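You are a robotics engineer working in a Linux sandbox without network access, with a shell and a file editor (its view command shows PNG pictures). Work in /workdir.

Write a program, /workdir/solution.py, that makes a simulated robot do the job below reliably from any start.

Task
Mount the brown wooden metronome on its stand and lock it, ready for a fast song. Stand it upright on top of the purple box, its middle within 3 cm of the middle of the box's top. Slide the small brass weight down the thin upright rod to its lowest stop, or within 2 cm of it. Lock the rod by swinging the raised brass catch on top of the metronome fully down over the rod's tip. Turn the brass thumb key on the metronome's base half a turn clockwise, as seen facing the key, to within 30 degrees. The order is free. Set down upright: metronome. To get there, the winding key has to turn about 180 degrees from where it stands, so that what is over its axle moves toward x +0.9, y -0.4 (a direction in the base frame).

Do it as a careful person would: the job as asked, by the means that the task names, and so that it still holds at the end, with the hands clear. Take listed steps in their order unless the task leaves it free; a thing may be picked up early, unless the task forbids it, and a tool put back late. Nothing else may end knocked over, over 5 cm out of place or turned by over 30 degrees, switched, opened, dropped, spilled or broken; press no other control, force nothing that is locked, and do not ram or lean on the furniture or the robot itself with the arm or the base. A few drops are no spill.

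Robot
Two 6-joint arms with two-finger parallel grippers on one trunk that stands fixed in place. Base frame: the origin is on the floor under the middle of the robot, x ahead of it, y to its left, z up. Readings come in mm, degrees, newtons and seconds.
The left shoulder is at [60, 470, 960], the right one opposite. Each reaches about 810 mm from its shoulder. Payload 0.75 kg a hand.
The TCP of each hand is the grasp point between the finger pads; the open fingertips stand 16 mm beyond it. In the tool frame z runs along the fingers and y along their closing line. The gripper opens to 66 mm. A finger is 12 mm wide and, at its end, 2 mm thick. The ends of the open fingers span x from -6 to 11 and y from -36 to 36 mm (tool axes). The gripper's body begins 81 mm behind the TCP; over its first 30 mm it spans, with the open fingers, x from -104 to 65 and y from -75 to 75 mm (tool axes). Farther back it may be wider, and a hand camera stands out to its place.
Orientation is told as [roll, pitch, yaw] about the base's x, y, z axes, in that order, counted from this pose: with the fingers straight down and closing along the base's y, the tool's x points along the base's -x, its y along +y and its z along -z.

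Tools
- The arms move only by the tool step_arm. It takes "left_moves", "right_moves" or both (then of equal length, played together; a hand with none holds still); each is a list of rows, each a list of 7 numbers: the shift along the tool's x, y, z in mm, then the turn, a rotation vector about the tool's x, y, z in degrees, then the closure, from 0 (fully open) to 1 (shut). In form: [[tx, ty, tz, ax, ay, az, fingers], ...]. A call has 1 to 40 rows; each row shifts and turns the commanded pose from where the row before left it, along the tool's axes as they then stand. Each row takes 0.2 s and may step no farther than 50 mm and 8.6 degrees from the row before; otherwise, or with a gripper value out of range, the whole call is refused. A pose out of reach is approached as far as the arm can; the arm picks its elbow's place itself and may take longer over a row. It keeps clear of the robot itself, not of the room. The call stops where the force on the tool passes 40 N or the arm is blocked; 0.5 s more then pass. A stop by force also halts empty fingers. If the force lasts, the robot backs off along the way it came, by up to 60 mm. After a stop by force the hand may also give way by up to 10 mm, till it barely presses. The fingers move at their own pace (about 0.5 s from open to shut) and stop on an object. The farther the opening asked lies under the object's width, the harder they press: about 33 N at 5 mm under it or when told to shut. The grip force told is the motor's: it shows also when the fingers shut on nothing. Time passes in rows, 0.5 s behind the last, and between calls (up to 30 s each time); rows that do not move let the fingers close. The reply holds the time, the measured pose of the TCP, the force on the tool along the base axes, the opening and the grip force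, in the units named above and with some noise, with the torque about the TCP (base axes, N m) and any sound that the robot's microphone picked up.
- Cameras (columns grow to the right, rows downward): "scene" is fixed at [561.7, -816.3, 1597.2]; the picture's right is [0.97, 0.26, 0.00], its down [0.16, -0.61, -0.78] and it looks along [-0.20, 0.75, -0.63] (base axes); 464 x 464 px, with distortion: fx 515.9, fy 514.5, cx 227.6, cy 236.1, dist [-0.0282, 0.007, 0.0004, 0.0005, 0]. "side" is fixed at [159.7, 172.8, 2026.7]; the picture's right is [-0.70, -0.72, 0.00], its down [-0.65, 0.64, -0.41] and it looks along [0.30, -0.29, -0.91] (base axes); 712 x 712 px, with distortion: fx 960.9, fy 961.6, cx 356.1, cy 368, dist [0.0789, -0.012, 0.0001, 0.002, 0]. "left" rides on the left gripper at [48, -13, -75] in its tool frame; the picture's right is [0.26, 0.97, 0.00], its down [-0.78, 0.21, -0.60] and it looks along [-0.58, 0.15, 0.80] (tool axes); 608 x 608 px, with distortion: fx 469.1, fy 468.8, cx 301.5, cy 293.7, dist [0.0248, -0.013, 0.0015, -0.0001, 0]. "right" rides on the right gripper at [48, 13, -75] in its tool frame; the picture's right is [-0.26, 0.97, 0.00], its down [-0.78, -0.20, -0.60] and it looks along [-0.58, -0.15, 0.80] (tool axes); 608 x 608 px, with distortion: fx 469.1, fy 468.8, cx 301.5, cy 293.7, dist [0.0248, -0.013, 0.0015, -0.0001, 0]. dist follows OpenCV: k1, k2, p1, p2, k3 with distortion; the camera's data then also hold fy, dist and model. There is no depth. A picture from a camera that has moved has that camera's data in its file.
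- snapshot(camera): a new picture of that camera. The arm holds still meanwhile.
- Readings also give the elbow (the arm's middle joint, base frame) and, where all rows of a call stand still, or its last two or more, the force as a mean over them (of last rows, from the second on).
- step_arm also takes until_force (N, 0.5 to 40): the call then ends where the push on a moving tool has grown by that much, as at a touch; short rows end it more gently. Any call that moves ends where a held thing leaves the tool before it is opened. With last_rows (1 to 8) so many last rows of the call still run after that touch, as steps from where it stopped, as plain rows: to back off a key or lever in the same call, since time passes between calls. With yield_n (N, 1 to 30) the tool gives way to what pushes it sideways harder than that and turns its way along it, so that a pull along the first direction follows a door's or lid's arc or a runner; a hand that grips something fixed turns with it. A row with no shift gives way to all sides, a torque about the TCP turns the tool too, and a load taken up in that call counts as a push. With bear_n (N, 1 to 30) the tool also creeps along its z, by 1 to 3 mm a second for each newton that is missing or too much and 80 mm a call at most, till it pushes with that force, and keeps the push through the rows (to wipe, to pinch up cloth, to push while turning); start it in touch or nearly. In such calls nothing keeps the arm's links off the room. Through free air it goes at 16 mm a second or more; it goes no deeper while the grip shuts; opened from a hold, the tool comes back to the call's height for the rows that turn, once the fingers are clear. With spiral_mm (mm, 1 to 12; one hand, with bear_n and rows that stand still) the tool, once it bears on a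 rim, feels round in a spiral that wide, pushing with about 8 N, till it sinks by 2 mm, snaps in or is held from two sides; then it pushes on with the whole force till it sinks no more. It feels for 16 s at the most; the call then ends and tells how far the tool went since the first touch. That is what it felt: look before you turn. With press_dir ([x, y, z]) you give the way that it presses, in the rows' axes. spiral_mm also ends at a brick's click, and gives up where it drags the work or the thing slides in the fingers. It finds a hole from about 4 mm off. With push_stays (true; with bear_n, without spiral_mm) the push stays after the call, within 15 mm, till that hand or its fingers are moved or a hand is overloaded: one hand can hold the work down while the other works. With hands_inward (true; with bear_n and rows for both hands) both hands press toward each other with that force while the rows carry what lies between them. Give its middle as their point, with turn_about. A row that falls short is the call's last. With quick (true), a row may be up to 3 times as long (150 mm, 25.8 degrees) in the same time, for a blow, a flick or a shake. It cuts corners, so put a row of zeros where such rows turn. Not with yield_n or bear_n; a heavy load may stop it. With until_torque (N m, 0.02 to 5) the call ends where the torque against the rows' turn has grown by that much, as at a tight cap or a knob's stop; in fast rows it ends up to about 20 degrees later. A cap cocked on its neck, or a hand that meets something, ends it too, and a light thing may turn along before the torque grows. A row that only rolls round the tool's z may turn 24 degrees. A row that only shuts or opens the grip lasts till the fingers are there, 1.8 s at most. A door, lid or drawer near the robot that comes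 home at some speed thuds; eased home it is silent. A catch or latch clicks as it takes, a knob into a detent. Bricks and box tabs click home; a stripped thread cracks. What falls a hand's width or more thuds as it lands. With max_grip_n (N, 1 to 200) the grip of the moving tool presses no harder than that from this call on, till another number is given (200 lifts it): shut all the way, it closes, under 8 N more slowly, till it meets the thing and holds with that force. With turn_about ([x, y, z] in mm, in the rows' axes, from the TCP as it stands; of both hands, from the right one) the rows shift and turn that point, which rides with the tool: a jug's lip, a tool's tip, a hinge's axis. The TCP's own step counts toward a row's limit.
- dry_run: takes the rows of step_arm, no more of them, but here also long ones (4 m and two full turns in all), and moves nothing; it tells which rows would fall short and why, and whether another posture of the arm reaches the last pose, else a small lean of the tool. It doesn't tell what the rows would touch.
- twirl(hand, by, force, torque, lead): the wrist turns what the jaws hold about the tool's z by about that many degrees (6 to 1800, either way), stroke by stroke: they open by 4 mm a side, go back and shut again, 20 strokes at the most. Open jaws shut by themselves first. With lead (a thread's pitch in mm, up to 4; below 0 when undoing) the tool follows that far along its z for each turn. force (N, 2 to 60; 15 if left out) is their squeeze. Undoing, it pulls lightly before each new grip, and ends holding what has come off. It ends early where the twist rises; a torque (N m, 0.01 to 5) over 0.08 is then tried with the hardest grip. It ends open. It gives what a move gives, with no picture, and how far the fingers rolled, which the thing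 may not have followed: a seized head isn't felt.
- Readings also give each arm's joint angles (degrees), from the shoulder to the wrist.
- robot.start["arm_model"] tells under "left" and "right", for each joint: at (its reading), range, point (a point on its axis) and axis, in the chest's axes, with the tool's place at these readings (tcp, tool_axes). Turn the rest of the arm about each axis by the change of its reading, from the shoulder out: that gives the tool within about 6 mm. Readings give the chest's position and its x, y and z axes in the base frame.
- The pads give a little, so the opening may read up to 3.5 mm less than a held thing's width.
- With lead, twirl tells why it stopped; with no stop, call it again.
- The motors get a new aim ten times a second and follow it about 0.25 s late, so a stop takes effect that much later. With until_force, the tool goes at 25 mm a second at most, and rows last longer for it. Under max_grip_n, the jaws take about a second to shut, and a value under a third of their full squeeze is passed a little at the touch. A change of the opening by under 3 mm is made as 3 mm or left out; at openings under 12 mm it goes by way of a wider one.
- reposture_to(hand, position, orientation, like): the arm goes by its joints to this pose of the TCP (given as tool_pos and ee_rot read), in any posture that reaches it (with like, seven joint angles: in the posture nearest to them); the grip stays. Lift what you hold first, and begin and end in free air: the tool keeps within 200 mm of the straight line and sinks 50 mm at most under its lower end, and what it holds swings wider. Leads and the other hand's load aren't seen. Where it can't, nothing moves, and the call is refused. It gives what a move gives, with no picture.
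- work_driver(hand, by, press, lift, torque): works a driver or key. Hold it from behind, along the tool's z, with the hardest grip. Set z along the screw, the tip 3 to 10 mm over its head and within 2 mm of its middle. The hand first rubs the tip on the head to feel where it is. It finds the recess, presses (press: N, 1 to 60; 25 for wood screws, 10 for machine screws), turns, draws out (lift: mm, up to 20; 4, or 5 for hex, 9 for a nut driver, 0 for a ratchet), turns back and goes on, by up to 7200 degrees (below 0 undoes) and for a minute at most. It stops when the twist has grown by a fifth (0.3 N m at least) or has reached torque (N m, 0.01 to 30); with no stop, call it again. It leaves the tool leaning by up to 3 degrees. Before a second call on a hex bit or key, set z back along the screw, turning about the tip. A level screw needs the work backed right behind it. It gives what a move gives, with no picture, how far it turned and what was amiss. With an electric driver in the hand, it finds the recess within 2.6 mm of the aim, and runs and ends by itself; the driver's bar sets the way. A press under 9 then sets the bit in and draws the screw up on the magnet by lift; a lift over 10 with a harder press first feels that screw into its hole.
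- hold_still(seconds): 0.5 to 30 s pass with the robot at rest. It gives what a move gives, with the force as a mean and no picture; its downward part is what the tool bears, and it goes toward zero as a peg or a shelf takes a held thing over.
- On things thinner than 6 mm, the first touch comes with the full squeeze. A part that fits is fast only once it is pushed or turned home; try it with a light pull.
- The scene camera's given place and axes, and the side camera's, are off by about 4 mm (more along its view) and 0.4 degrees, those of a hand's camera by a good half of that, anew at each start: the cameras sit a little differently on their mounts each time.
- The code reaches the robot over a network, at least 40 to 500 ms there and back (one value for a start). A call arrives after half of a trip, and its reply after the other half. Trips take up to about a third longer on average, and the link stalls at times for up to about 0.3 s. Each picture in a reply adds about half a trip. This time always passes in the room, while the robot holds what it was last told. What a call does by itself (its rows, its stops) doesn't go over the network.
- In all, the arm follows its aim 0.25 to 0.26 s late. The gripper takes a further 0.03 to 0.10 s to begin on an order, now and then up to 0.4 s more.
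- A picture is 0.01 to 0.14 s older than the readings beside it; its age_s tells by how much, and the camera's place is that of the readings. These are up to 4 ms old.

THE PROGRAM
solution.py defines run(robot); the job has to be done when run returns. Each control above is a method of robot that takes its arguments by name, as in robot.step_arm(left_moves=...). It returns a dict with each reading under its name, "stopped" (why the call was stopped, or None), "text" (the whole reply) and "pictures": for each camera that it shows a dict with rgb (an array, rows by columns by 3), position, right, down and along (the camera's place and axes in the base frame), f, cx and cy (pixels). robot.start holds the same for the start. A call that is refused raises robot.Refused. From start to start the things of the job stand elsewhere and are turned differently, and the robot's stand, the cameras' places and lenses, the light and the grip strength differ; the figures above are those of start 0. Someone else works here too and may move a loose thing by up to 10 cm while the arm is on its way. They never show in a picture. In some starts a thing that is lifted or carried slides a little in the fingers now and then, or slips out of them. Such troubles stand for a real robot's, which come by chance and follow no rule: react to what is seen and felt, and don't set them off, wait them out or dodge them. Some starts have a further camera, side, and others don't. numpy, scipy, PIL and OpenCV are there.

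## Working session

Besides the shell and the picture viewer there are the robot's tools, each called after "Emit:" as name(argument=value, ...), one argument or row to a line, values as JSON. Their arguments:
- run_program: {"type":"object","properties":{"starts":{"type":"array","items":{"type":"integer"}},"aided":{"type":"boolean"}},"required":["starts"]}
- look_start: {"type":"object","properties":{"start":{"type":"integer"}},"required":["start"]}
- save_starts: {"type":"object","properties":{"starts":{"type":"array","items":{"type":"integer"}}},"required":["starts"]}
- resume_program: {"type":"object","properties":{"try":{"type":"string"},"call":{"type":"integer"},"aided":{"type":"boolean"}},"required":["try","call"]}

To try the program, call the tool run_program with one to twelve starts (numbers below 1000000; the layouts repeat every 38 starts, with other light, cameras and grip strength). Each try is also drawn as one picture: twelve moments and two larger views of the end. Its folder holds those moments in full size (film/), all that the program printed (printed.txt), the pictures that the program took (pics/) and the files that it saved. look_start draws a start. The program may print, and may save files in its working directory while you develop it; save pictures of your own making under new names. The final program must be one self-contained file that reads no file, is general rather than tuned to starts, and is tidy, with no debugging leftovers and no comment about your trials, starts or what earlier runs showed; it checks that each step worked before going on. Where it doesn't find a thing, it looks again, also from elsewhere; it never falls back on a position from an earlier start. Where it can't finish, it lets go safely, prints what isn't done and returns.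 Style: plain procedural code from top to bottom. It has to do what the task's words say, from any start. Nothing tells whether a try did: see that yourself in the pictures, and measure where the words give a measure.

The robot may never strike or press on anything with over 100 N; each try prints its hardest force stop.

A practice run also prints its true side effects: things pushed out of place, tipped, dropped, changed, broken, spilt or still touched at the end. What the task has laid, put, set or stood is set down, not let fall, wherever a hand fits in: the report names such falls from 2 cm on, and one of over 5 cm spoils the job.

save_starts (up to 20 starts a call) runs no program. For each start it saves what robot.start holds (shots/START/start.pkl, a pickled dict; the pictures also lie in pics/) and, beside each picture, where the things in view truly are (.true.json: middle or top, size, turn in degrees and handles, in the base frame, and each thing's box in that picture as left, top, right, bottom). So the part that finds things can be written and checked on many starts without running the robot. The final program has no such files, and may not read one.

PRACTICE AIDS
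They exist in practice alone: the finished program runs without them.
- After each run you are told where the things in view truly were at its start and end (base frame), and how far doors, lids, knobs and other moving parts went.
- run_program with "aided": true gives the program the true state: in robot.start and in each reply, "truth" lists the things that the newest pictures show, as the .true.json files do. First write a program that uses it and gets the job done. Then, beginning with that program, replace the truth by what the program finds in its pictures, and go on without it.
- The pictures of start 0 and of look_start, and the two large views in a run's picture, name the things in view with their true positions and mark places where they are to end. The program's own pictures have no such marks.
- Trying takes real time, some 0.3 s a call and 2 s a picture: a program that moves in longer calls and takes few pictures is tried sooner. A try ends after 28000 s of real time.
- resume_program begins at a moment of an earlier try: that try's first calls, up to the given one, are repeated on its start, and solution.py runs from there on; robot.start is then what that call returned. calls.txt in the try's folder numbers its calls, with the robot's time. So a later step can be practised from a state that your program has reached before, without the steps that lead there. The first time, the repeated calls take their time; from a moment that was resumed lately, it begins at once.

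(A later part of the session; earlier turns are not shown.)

```bash
cd /workdir; ls; ls src dev runs; cat src/a_geom.py; cat src/c_vision.py
```

```text
crop.py
dev
lay.py
mont.py
pics
runs
shots
solution.py
src
start0
tile.py
dev:
e1.py
e2.py
fit0.py
init0.pkl
init1.pkl
init2.pkl
kin.py
mot0.py
o0.txt
o1.txt
t1.py
t2.py
t3.py
t4.py
t5.py
t6.py
t7.py
t8.py
u.py
vis0.py

runs:
003_start0
004_start13
004_start20
004_start26
004_start4

src:
a_geom.py
c_vision.py
"""Set the metronome's weight, catch and key, and stand it on the purple box.

Lengths are in mm and angles in degrees; poses are 4x4 matrices. The metronome's frame has its origin
in the middle of its underside, x to the right as one faces the rod, y into the case and z up.
"""
import math

import cv2
import numpy as np
from numpy.linalg import inv, norm
from scipy.spatial.transform import Rotation

HANDS = ("left", "right")
MIRROR = {"left": -1, "right": 1}
TABLE_Z = 880.0
BOX_SIZE = (95.0, 150.0, 65.0)
WEIGHT_LOWEST = 108.0
CATCH_HINGE = (0.0, -9.5, 223.0)
KEY_AXLE = (25.0, 0.0, 30.0)


# ---------------------------------------------------------------- poses

def turn(axis, angle):
    """Pose turned about the axis "x", "y" or "z"."""
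    i, j = {"x": (1, 2), "y": (2, 0), "z": (0, 1)}[axis]
    pose = np.eye(4)
    pose[i, i] = pose[j, j] = math.cos(math.radians(angle))
    pose[j, i] = math.sin(math.radians(angle))
    pose[i, j] = -pose[j, i]
    return pose


def shift(x, y, z):
    pose = np.eye(4)
    pose[:3, 3] = x, y, z
    return pose


def stepped(step):
    """Pose from a shift and a rotation vector."""
    pose = shift(*step[:3])
    pose[:3, :3] = cv2.Rodrigues(np.radians(np.asarray(step[3:], float)))[0]
    return pose


def step_between(a, b):
    """The shift and rotation vector that lead from pose a to pose b, in a's axes."""
    d = inv(a) @ b
    return np.r_[d[:3, 3], Rotation.from_matrix(d[:3, :3]).as_rotvec(degrees=True)]


def carried(pose, points):
    return np.asarray(points, float) @ pose[:3, :3].T + pose[:3, 3]


def wrap(angle, period=360):
    return (angle + period / 2) % period - period / 2


def standing(x, y, z, yaw):
    return shift(x, y, z) @ turn("z", yaw)


def yaw_of(pose):
    return math.degrees(math.atan2(pose[1, 0], pose[0, 0]))


def tilt_of(pose):
    return math.degrees(math.acos(min(1.0, max(-1.0, pose[2, 2]))))


def level_distance(a, b):
    return norm(a[:2, 3] - b[:2, 3])


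def between(a, b, mm, deg):
    """Poses along the straight way from a (left out) to b, at most mm and deg apart."""
    step = step_between(a, b)
    count = max(1, math.ceil(norm(step[:3]) / mm), math.ceil(norm(step[3:]) / deg))
    return [a @ stepped(step * (i + 1) / count) for i in range(count)]


# ---------------------------------------------------------------- shapes

BLOCK_EDGES = np.array([(a, a | b) for a in range(8) for b in (1, 2, 4) if not a & b])
BLOCK_FACES = np.array([(0, 4, 2), (1, 3, 5), (0, 1, 4), (2, 6, 3), (0, 2, 1), (4, 5, 6)])
FINGER_HULL = [(-4, -1, 17), (10, -1, 17), (-4, 4, 17), (10, 4, 17), (-25, 2, -48), (-25, 20, -48),
               (22, 28, -48), (26, 2, -48)]
FINGER_OUTLINE = [((-1.26, -0.36, 16), (8.03, -0.36, 16)), ((-1.26, -0.36, 16), (-19.72, 4.75, -35)),
                  ((8.03, 3.0, 16), (18.69, 23.96, -35))]


def block(x, y, z, top_x=None):
    """The corners of a block, which tapers to top_x if that is given."""
    return np.array([((top_x if k and top_x else x)[i], y[j], z[k])
                     for k in (0, 1) for j in (0, 1) for i in (0, 1)], float)


def metronome_parts(weight=153.0, catch=80.0, key=0.0, rod=0.0):
    """The blocks of the metronome, for a height of the weight and angles of catch, key and rod."""
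    swing = shift(0, 0, 55) @ turn("y", rod) @ shift(0, 0, -55)
    hinge = shift(*CATCH_HINGE) @ turn("x", -catch)
    return {
        "base": block((-54.5, 54.5), (-44.3, 44.3), (0, 59.8)),
        "tower": block((-49.3, 49.3), (-14.4, 39.7), (59.8, 220.3), (-14.6, 14.6)),
        "scale": block((-11.4, 11.4), (-15.0, -13), (74.4, 206.8)),
        "rod": carried(swing, block((-2.2, 2.2), (-27.5, -26), (61, 218))),
        "weight": carried(swing, block((-9.3, 9.3), (-33.7, -22.5), (weight - 8.3, weight + 7.7))),
        "key": carried(shift(*KEY_AXLE) @ turn("y", key), block((-13.5, 13.5), (-72.5, -57), (-2.7, 2.7))),
        "catch": carried(hinge, block((-8.2, 8.2), (-36, 0), (-1, 1))),
        "left prong": carried(hinge, block((-7.5, -3.8), (-24.5, -13), (-15, -1))),
        "right prong": carried(hinge, block((3.8, 7.5), (-24.5, -13), (-15, -1))),
    }


def box_parts():
    x, y, z = BOX_SIZE
    return {"box": block((-x / 2, x / 2), (-y / 2, y / 2), (0, z))}


def shape(parts, names=None):
    """The edges of the named parts, and the face planes of all parts, which may hide them."""
    solids = np.array(list(parts.values()))
    corner = solids[:, BLOCK_FACES]
    normal = np.cross(corner[:, :, 1] - corner[:, :, 0], corner[:, :, 2] - corner[:, :, 0])
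    normal /= norm(normal, axis=2, keepdims=True)
    blocks = np.array([parts[name] for name in names or parts])
    return {"blocks": blocks, "edges": blocks[:, BLOCK_EDGES].reshape(-1, 2, 3), "normal": normal,
            "offset": (normal * corner[:, :, 0]).sum(2)}


def hidden(model, points, eye):
    """Which points the model's solids hide from the eye."""
    if "normal" not in model:
        return np.zeros(len(points), bool)
    depth = np.einsum("sfk,pk->psf", model["normal"], points) - model["offset"] + 0.3
    rate = np.einsum("sfk,pk->psf", model["normal"], eye - points)
    cross = -depth / np.where(abs(rate) < 1e-9, 1e-9, rate)
    return (np.where(rate < 0, cross, 0).max(2) < np.where(rate >= 0, cross, 1).min(2)).any(1)


# ---------------------------------------------------------------- pictures

def camera_pose(picture):
    u, _, v = np.linalg.svd(np.c_[picture["right"], picture["down"], picture["along"]])
    pose = shift(*picture["position"])
    pose[:3, :3] = u @ v
    return pose


def prepared(picture, eye):
    """A picture with its gradients; eye is the camera's pose in the frame in which poses are wanted."""
    smooth = cv2.GaussianBlur(np.asarray(picture["rgb"], np.float32), (0, 0), 1.0)
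    logs = np.log(smooth + 12)
    free = np.zeros(smooth.shape[:2], np.uint8)
    free[4:-4, 4:-4] = 1
    return {"rgb": smooth, "gx": cv2.Sobel(logs, -1, 1, 0) / 8, "gy": cv2.Sobel(logs, -1, 0, 1) / 8,
            "free": free, "eye": eye, "from_base": inv(eye), "maps": {},
            "focal": np.array([picture["f"], picture.get("fy", picture["f"])]),
            "centre": np.array([picture["cx"], picture["cy"]]), "dist": picture.get("dist", np.zeros(5))}


def pixels(view, pose, points):
    p = carried(view["from_base"] @ pose, points)
    xy = np.clip(p[..., :2] / np.maximum(p[..., 2:], 1), -20, 20)
    x, y = np.moveaxis(np.clip(xy, -0.8, 0.8), -1, 0)
    k1, k2, p1, p2, k3 = view["dist"]
    r = x * x + y * y
    bend = np.stack([2 * p1 * x * y + p2 * (r + 2 * x * x), p1 * (r + 2 * y * y) + 2 * p2 * x * y], -1)
    return (xy * (1 + r * (k1 + r * (k2 + r * k3)))[..., None] + bend) * view["focal"] + view["centre"]


def ground_point(view, pixel, z):
    """Where the ray through a pixel meets the height z."""
    flat = cv2.undistortPoints(((pixel - view["centre"]) / view["focal"]).reshape(1, 1, 2), np.eye(3),
                               np.asarray(view["dist"], float)).ravel()
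    ray, origin = view["eye"][:3, :3] @ np.r_[flat, 1], view["eye"][:3, 3]
    return origin + ray * (z - origin[2]) / min(ray[2], -1e-3)


def read(image, places):
    places = places.astype(np.float32)
    return cv2.remap(image, places[..., 0], places[..., 1], cv2.INTER_LINEAR)


def silhouette(view, pose, blocks):
    mask = np.zeros_like(view["free"])
    for corners in blocks:
        cv2.fillConvexPoly(mask, cv2.convexHull(pixels(view, pose, corners).round().astype(np.int32)), 1)
    return mask


def ignore(view, pose, blocks, margin):
    """Leave what these blocks cover out of all fits."""
    view["free"] &= 1 - cv2.dilate(silhouette(view, pose, blocks), np.ones((2 * margin + 1,) * 2))
    view["maps"] = {}


def purple(view):
    r, g, b = np.moveaxis(view["rgb"], 2, 0)
    return (b > 1.22 * g + 4) & (r > 1.05 * g) & (b > 0.72 * r)


def wooden(view):
    r, g, b = np.moveaxis(view["rgb"], 2, 0)
    return (r > 1.12 * g) & (g > 0.92 * b) & (r > 1.25 * b)


# ---------------------------------------------------------------- fitting a shape to a picture's edges

def edge_pieces(view, pose, model, length):
    """The model's visible edges, cut into pieces of about that many pixels."""
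    edges = model["edges"]
    ends = pixels(view, pose, edges)
    span = np.minimum(norm(ends[:, 1] - ends[:, 0], axis=1), 1500)
    count = np.where(span < length / 4, 0, np.maximum(1, np.round(span / length))).astype(int)
    edge = np.repeat(np.arange(len(edges)), count)
    index = np.arange(len(edge)) - np.repeat(np.cumsum(count) - count, count)
    share = np.c_[index + 0.1, index + 0.9] / count[edge, None]
    pieces = edges[edge, :1] + share[..., None] * (edges[edge, 1:] - edges[edge, :1])
    eye = (inv(pose) @ view["eye"])[:3, 3]
    return pieces[~hidden(model, pieces.reshape(-1, 3), eye).reshape(-1, 2).any(1)]


def edge_maps(view, shrink, pad):
    """For twelve directions, how clearly an edge of that direction passes near each pixel."""
    if (shrink, pad) not in view["maps"]:
        gx, gy, free = (cv2.resize(view[name], None, fx=1 / shrink, fy=1 / shrink, interpolation=cv2.INTER_AREA)
                        for name in ("gx", "gy", "free"))
        xx, yy, xy = (gx * gx).mean(2), (gy * gy).mean(2), (gx * gy).mean(2)
        maps = []
        for angle in np.arange(12) * math.pi / 6:
            match = np.maximum(0, ((xx - yy) * math.cos(angle) + 2 * xy * math.sin(angle)) / (xx + yy + 1e-9))
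            clear = cv2.dilate(match ** 3 * (xx + yy) / (xx + yy + 0.025 ** 2), np.ones((3, 3)))
            clear = cv2.GaussianBlur(clear, (0, 0), 1.0)
            clear = np.where(free > 0, clear - cv2.blur(clear, (25, 25)), 0.05)
            maps.append(np.pad(clear, pad, constant_values=0.05).astype(np.float32))
        view["maps"][shrink, pad] = maps
    return view["maps"][shrink, pad]


def best_slide(view, pose, model, reach, shrink):
    """Slide the model's outline over the picture: the best score and its shift in pixels."""
    r = int(reach / shrink)
    maps = edge_maps(view, shrink, 2 * r)
    ends = pixels(view, pose, edge_pieces(view, pose, model, 4 * shrink + 2))
    along = ends[:, 1] - ends[:, 0]
    direction = np.round(np.arctan2(along[:, 1], along[:, 0]) / math.pi * 12 + 6).astype(int) % 12
    corner = np.round((ends.mean(1) + 0.5) / shrink - 0.5).astype(int) + r
    length = norm(along, axis=1).astype(np.float32)
    total = np.zeros((2 * r + 1, 2 * r + 1), np.float32)
    for (x, y), d, w in zip(corner, direction, length):
        if 0 <= x < maps[0].shape[1] - 2 * r and 0 <= y < maps[0].shape[0] - 2 * r:
            total += maps[d][y:y + 2 * r + 1, x:x + 2 * r + 1] * w
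    y, x = np.unravel_index(total.argmax(), total.shape)
    return total[y, x] / max(length.sum(), 1), np.array([x - r, y - r]) * shrink


def nearest_edges(view, pose, pieces, reach):
    """For each piece: its normal, the distance to the picture's edge, that edge's clearness, the length seen."""
    ends = pixels(view, pose, pieces)
    along = ends[:, 1] - ends[:, 0]
    length = np.maximum(norm(along, axis=1), 1e-6)
    normal = np.c_[-along[:, 1], along[:, 0]] / length[:, None]
    offsets = np.arange(-reach - 1, reach + 1.1, 0.5)
    line = ends[:, :1] + np.linspace(0, 1, 6)[:, None] * along[:, None]
    grid = (line[:, :, None] + offsets[:, None] * normal[:, None, None]).reshape(len(pieces), -1, 2)
    slope = read(view["gx"], grid) * normal[:, :1, None] + read(view["gy"], grid) * normal[:, 1:, None]
    strength = np.sqrt((slope.reshape(len(pieces), 6, -1, 3).mean(1) ** 2).mean(2))
    clear = strength ** 2 / (strength ** 2 + 0.02 ** 2)
    peak = (strength[:, 1:-1] >= strength[:, :-2]) & (strength[:, 1:-1] > strength[:, 2:])
    merit = peak * (clear * strength ** 0.3)[:, 1:-1] * np.exp(-(offsets[1:-1] / reach) ** 2)
    rows, best = np.arange(len(pieces)), merit.argmax(1) + 1
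    before, top, after = (strength[rows, best + i] for i in (-1, 0, 1))
    seen = read(view["free"], ends).min(1) > 0
    found = seen & (merit.max(1) > 0)
    distance = offsets[best] + 0.25 * (before - after) / np.minimum(before - 2 * top + after, -1e-9)
    return normal, np.where(found, distance, 0), clear[rows, best] * found, length * seen


def refine(view, pose, model, freedom, reaches=(10, 7, 5, 4, 3, 3), length=20):
    """Draw the model onto the picture's edges; freedom is the spread allowed in each of the six axes.

    Returns the pose, the share of the visible outline that lies on edges, and that length in pixels.
    """
    first, stiffness = pose, np.asarray(freedom, float) ** -2
    nudges = [stepped(d) for d in 0.1 * np.eye(6)]
    for reach in reaches:
        pieces = edge_pieces(view, pose, model, length)
        if len(pieces) < 4:
            return {"pose": pose, "share": 0.0, "length": 0.0}
        normal, distance, clear, seen = nearest_edges(view, pose, pieces, reach)
        middle = pieces.mean(1)
        here = pixels(view, pose, middle)
        slope = np.stack([((pixels(view, pose @ n, middle) - here) * normal).sum(1) / 0.1 for n in nudges], 1)
        step, pull = np.zeros(6), stiffness * step_between(first, pose)
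        for _ in range(6):
            w = clear * seen / length / (1 + ((distance - slope @ step) / (0.3 * reach)) ** 2) ** 2
            step = np.linalg.solve(slope.T @ (w[:, None] * slope) + np.diag(stiffness), slope.T @ (w * distance) - pull)
        pose = pose @ stepped(step)
    matched = (seen * clear * np.exp(-((distance - slope @ step) / 1.7) ** 2)).sum()
    return {"pose": pose, "share": matched / max(seen.sum(), 1), "length": matched}


def fit_near(view, guess, model, reach, freedom=(30, 30, 30, 10, 10, 10)):
    """Fit a model whose pose is known only as well as the aim of the hand's camera."""
    middle = carried(view["from_base"] @ guess, model["blocks"].mean((0, 1)))
    ray = middle / norm(middle)
    starts = []
    for roll in (-6, -3, 0, 3, 6) if reach > 50 else (-2, 0, 2):
        for scale in (0.94, 1, 1.06):
            moved = shift(*(middle * scale)) @ stepped(np.r_[0, 0, 0, ray * roll]) @ shift(*-middle)
            score, slide = best_slide(view, view["eye"] @ moved @ view["from_base"] @ guess, model, reach, 4)
            aim = ray / max(ray[2], 0.3) + np.r_[slide / view["focal"], 0]
            swing = stepped(np.r_[0, 0, 0, np.degrees(np.cross(ray, aim / norm(aim)))])
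            starts.append((score, view["eye"] @ swing @ moved @ view["from_base"] @ guess))
    starts = [guess] + [pose for _, pose in sorted(starts, key=lambda s: -s[0])[:5]]
    return max((refine(view, pose, model, freedom) for pose in starts), key=lambda f: f["length"] * f["share"])


def search_table(views, model, colour, z, places, yaws, spread):
    """The best upright pose at height z within spread of one of the places, judged in all the views."""
    top = model["blocks"][..., 2].max()
    starts = []
    for view in views:
        found = []
        reach = spread * view["focal"][0] / norm(view["eye"][:3, 3] - np.r_[np.mean(places, 0), z])
        for x, y in places:
            for yaw in yaws:
                pose = standing(x, y, z, yaw)
                score, slide = best_slide(view, pose, model, reach, 2)
                point = ground_point(view, pixels(view, pose, (0, 0, top / 3)) + slide, z + top / 3)
                found.append((score, standing(point[0], point[1], z, yaw)))
        starts += [pose for _, pose in sorted(found, key=lambda s: -s[0])[:16]]
    best = {"score": 0.0}
    masks = [colour(view) for view in views]
    for pose in starts:
        fits = []
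        for view, mask in zip(views, masks):
            fit = refine(view, pose, model, (30, 30, 1.5, 0.2, 0.2, 10), (6, 4, 3, 2, 2), 10)
            inside = (silhouette(view, fit["pose"], model["blocks"]) & view["free"]) > 0
            whole = read(view["free"], pixels(view, fit["pose"], model["blocks"])).mean()
            score = fit["share"] * min(1, (mask & inside).sum() / (0.6 * inside.sum() + 1)) * min(1, whole / 0.7)
            fits.append((score, fit["pose"]))
        weight = np.array([score for score, _ in fits]) ** 6 + 1e-12
        score = 0.5 * (max(s for s, _ in fits) + np.mean([s for s, _ in fits]))
        if score > best["score"]:
            mean = np.average([p for _, p in fits], 0, weight)
            best = {"score": score, "pose": standing(mean[0, 3], mean[1, 3], z, yaw_of(mean))}
    return best
```

```bash
cd /workdir; cat dev/kin.py dev/mot0.py dev/e2.py dev/u.py dev/t8.py
```

```text
import numpy as np, time, pickle
from scipy.spatial.transform import Rotation as Rot
R0=np.diag([-1.,1,-1])
SH={'left':np.array([60,470,960.]),'right':np.array([60,-470,960.])}
SG={'left':-1,'right':1}
L1,L2,L3,BEND=305.9,300.,200.,11.31
def rx(a): return Rot.from_euler('x',a,degrees=True).as_matrix()
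def ry(a): return Rot.from_euler('y',a,degrees=True).as_matrix()
def rz(a): return Rot.from_euler('z',a,degrees=True).as_matrix()
def unit(v): v=np.asarray(v,float); return v/np.linalg.norm(v)
def TT(R=np.eye(3),p=(0,0,0)):
    T=np.eye(4); T[:3,:3]=R; T[:3,3]=p; return T
inv=np.linalg.inv
def fk(h,q):
    s=SG[h]; A=rz(s*q[0]); e=SH[h]+A@ry(q[1]+BEND)@[0,0,L1]; B=A@ry(q[1]+q[3]); w=e+B@[0,0,L2]
    R=B@rz(s*q[4])@ry(q[5])@rz(s*q[6]); return TT(R,w+R@[0,0,L3])
def wrap(a): return (a+180)%360-180
def ik(h,T):
    s=SG[h]; R=T[:3,:3]; w=T[:3,3]-L3*R[:,2]-SH[h]; d=np.linalg.norm(w)
    if d>=L1+L2: return []
    j1=np.degrees(np.arctan2(w[1],w[0])); el=np.degrees(np.arctan2(np.hypot(w[0],w[1]),w[2]))
    a=np.degrees(np.arccos((L1**2+d*d-L2**2)/(2*L1*d))); b=np.degrees(np.arccos((L2**2+d*d-L1**2)/(2*L2*d)))
    j2=el-a-BEND; j4=el+b-j2
    M=(rz(j1)@ry(j2+j4)).T@R
    j5,j6,j7=Rot.from_matrix(M).as_euler('ZYZ',degrees=True)
    return [np.array([s*j1,j2,0,j4,s*wrap(j5+k*180),j6*(1-2*k),s*wrap(j7+k*180)]) for k in (0,1)]
def pose_of(r,h): return TT(Rot.from_euler('xyz',r[h+'_ee_rot'],degrees=True).as_matrix()@R0,r[h+'_tool_pos'])
def eul(T): return Rot.from_matrix(T[:3,:3]@R0).as_euler('xyz',degrees=True)
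def dpose(A,B):
    D=inv(A)@B; return np.r_[D[:3,3],Rot.from_matrix(D[:3,:3]).as_rotvec(degrees=True)]
def interp(A,B,t):
    rv=Rot.from_matrix(A[:3,:3].T@B[:3,:3]).as_rotvec()
    return TT(A[:3,:3]@Rot.from_rotvec(rv*t).as_matrix(),A[:3,3]*(1-t)+B[:3,3]*t)
def tool_frame(az,pitch,roll,p):
    "fingers point along azimuth az, pitch below level; roll about tool z; roll 0 = camera below"
    return TT(rz(az)@ry(90+pitch)@rz(roll),p)
CAM={}
for h,s in SG.items():
    al=unit([-48*1.0,-s*13,75]); 
LIM=np.array([[-175,175],[-104,70],[-1,1],[12,178],[-175,175],[-105,126],[-175,175]],float)
def xf(T,P): return np.asarray(P,float)@T[:3,:3].T+T[:3,3]
HAND=np.array([(x,y,z,r) for x,y,z,r in
  [(2,s*35,10,8) for s in(-1,1)]+[(2,s*38,-10,12) for s in(-1,1)]+[(2,s*42,-35,18) for s in(-1,1)]+[(2,s*46,-62,24) for s in(-1,1)]+
  [(x,y,-100,25) for x in(-15,20) for y in(-52,-18,18,52)]+[(48,0,-85,25),(-50,0,-110,28),(-80,0,-105,28),(0,0,-140,42),(0,0,-195,42)]])
def body(h,q):
    s=SG[h]; A=rz(s*q[0]); e=SH[h]+A@ry(q[1]+BEND)@[0,0,L1]; T=fk(h,q); w=T[:3,3]-L3*T[:3,2]
    return np.r_[xf(T,HAND[:,:3]),np.linspace(e,w,7)],np.r_[HAND[:,3],[40]*7]
def clearance(h,q,obst):
    P,r=body(h,q); c=(P[:,2]-r-880).min()
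    for T,lo,hi in obst:
        L=xf(inv(T),P); c=min(c,(np.linalg.norm(np.maximum(0,np.maximum(lo-L,L-hi)),axis=1)-r).min())
    return c
def solve(h,T,near,margin=4):
    S=[q for q in ik(h,T) if np.all((q>=LIM[:,0]+margin)|(np.arange(7)==2)) and np.all((q<=LIM[:,1]-margin)|(np.arange(7)==2))]
    return min(S,key=lambda q:np.abs(q-near).sum()) if S else None
def newjob(robot):
    j=dict(robot=robot,r=robot.start,aim={},q={},grip={'left':0.,'right':0.},log=[])
    for h in SG:
        j['aim'][h]=TT(R0,[300,-SG[h]*470,1160]); j['q'][h]=solve(h,j['aim'][h],np.array(robot.start[h+'_joint angles']))
    return j
def play(j,h,poses,grip=None,**opt):
    if grip is not None: j['grip'][h]=grip
    rows=[]
    for P in poses:
        rows.append([float(x) for x in dpose(j['aim'][h],P)]+[float(j['grip'][h])]); j['aim'][h]=P
        q=solve(h,P,j['q'][h],0)
        if q is not None: j['q'][h]=q
    for i in range(0,len(rows),40):
        r=j['robot'].step_arm(**{h+'_moves':rows[i:i+40]},**opt); j['r']=r
        if r['stopped']: print('STOPPED',r['stopped']); break
    qm=np.array(r[h+'_joint angles'])
    j['log'].append(dict(h=h,t=r['time'],qc=j['q'][h].copy(),qm=qm,aim=j['aim'][h].copy(),meas=pose_of(r,h),f=r[h+'_ft_force']))
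    print('t',r['time'],h,len(rows),'rows q',qm.round(0),'lag',(j['q'][h]-qm).round(1),'dp',(pose_of(r,h)[:3,3]-j['aim'][h][:3,3]).round(1))
    return r
def jpath(h,a,b,mm=35,deg=8):
    Ps=[fk(h,a+(b-a)*t) for t in np.linspace(0,1,11)]
    d=np.array([dpose(Ps[i],Ps[i+1]) for i in range(10)])
    n=int(max(1,np.ceil(10*np.linalg.norm(d[:,:3],axis=1).max()/mm),np.ceil(10*np.linalg.norm(d[:,3:],axis=1).max()/deg),np.ceil(np.abs(b-a).max()/12)))
    return [a+(b-a)*(i+1)/n for i in range(n)]
def route(h,a,b,obst,need=25):
    def ok(Q): return all(clearance(h,q,obst)>=min(need,clearance(h,a,obst)-1,clearance(h,b,obst)-1) for q in Q)
    def up(q,k):
        v=q.copy(); v[1]-=k; v[3]+=k*0.8; v[1]=max(v[1],-60); v[3]=min(v[3],135); return v
    for ka,kb in sorted([(x,y) for x in (0,12,25,45) for y in (0,12,25,45)],key=sum):
        W=[a,up(a,ka),up(b,kb),b]; Q=[]
        for u,v in zip(W,W[1:]):
            if np.abs(u-v).max()>1e-6: Q+=jpath(h,u,v)
        if ok(Q): return Q
def travel(j,h,q,obst):
    Q=route(h,j['q'][h],q,obst)
    if Q is None: print('no route'); return None
    r=play(j,h,[fk(h,x) for x in Q+[q]])
    j['q'][h]=q
    if np.abs(np.array(r[h+'_joint angles'])-q).max()>15: print('BRANCH MISMATCH',q.round(0))
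    return r
def camT(j,h):
    p=j['robot'].start['pictures'][h]; U,_,V=np.linalg.svd(np.c_[p['right'],p['down'],p['along']])
    return inv(pose_of(j['robot'].start,h))@TT(U@V,p['position'])
def tru(r,name):
    t=[t for t in r['truth'] if t['name']==name][0]
    return TT(rz(t['yaw']),[t['centre'][0],t['centre'][1],t['foot_top_z'][0]])
def run(robot):
    j=newjob(robot); M=tru(robot.start,'metronome'); B=tru(robot.start,'pedal box')
    obst=[(M,np.array([-55,-75,0]),np.array([55,45,265])),(B,np.array([-48,-75,0]),np.array([48,75,65]))]
    rng=np.random.default_rng(int(M[0,3]+M[1,3]*7)%1000)
    for h in ('right','left'):
        print(camT(j,h).round(3))
        home=j['q'][h].copy(); C=camT(j,h); n=0
        rad=np.degrees(np.arctan2(*(M[:2,3]-SH[h][:2])[::-1]))
        for tr in range(3000):
            az=rad+rng.uniform(-70,70); pitch=rng.uniform(5,70); roll=rng.choice([0,0,0,90,-90]); d=rng.uniform(150,330)
            tgt=M[:3,3]+[0,0,rng.choice([60,120,140,190])]
            R=tool_frame(az,pitch,roll,[0,0,0]); cam=R@C
            T=TT(R[:3,:3],tgt-d*cam[:3,2]-cam[:3,3])
            q=solve(h,T,j['q'][h],8)
            if q is None or q[3]<25 or abs(q[5])<12 or clearance(h,q,obst)<30 or abs(T[1,3])>480: continue
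            if travel(j,h,q,obst) is None: continue
            s=robot.snapshot(camera=h); n+=1
            if n>=7: break
        travel(j,h,home,obst)
    pickle.dump(j['log'],open('log.pkl','wb'))
import sys, pickle, json, glob, time, os
for f in sorted(glob.glob('/workdir/src/[a-d]_*.py')): exec(compile(open(f).read(),f,'exec'))
def load_pic(png):
    d=json.load(open(png[:-4]+'.json')); d={k:(np.array(v) if isinstance(v,list) else v) for k,v in d.items()}
    d['rgb']=cv2.imread(png)[:,:,::-1].copy(); return d
def truth(s):
    T={}
    for f in sorted(glob.glob(f'/workdir/shots/{s}/pics/*.true.json')):
        for t in json.load(open(f))['things']: T[t['name']]=t
    return T
def true_pose(t): return standing(t['centre'][0],t['centre'][1],t['foot_top_z'][0],t['yaw'])
def overlay(view,pose,model,im=None,col=(0,255,0),g=.6):
    if im is None: im=np.ascontiguousarray((255*(np.clip(view['rgb'],0,255)[:,:,::-1]/255.)**g).astype(np.uint8))
    for a,b in (pixels(view,pose,edge_pieces(view,pose,model,6))*16).round().astype(int): cv2.line(im,tuple(map(int,a)),tuple(map(int,b)),col,1,cv2.LINE_AA,4)
    return im
def sheet(ims,cols,out='/workdir/pics/t.png',sz=None):
    if sz: ims=[cv2.resize(i,(sz,sz),interpolation=cv2.INTER_AREA) for i in ims]
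    ims=list(ims)
    while len(ims)%cols: ims.append(np.zeros_like(ims[0]))
    cv2.imwrite(out,np.vstack([np.hstack(ims[i:i+cols]) for i in range(0,len(ims),cols)]))
exec(open('u.py').read())
M=shape(metronome_parts(),['base','tower','scale','key','catch']); B=shape(box_parts())
for s in range(int(sys.argv[1]),38,2):
    T=truth(s); out=f'{s:2d} '
    for cams in (['scene'],['side']):
        V=[]
        for c in cams: p=load_pic(f'../shots/{s}/pics/000_{c}.png'); V.append(prepared(p,camera_pose(p)))
        t=time.time(); b=search_table(V,B,purple,880,[(x,y) for x in(420,660) for y in(-60,160,380)],range(0,180,15),150); t1=time.time()-t
        m=search_table(V,M,wooden,880,[(x,y) for x in(330,550) for y in(-220,0,220)],range(0,360,15),150); t2=time.time()-t-t1
        for f,n,per in((m,'metronome',360),(b,'pedal box',180)):
            d=step_between(true_pose(T[n]),f['pose']); e=norm(d[:2]); a=wrap(d[5],per)
            out+=f"| {f['score']:.2f} {e:4.0f} {a:4.0f}{'  ' if e<20 and abs(a)<8 else '!!'}"
    print(out,round(t1,1),round(t2,1),flush=True)
```

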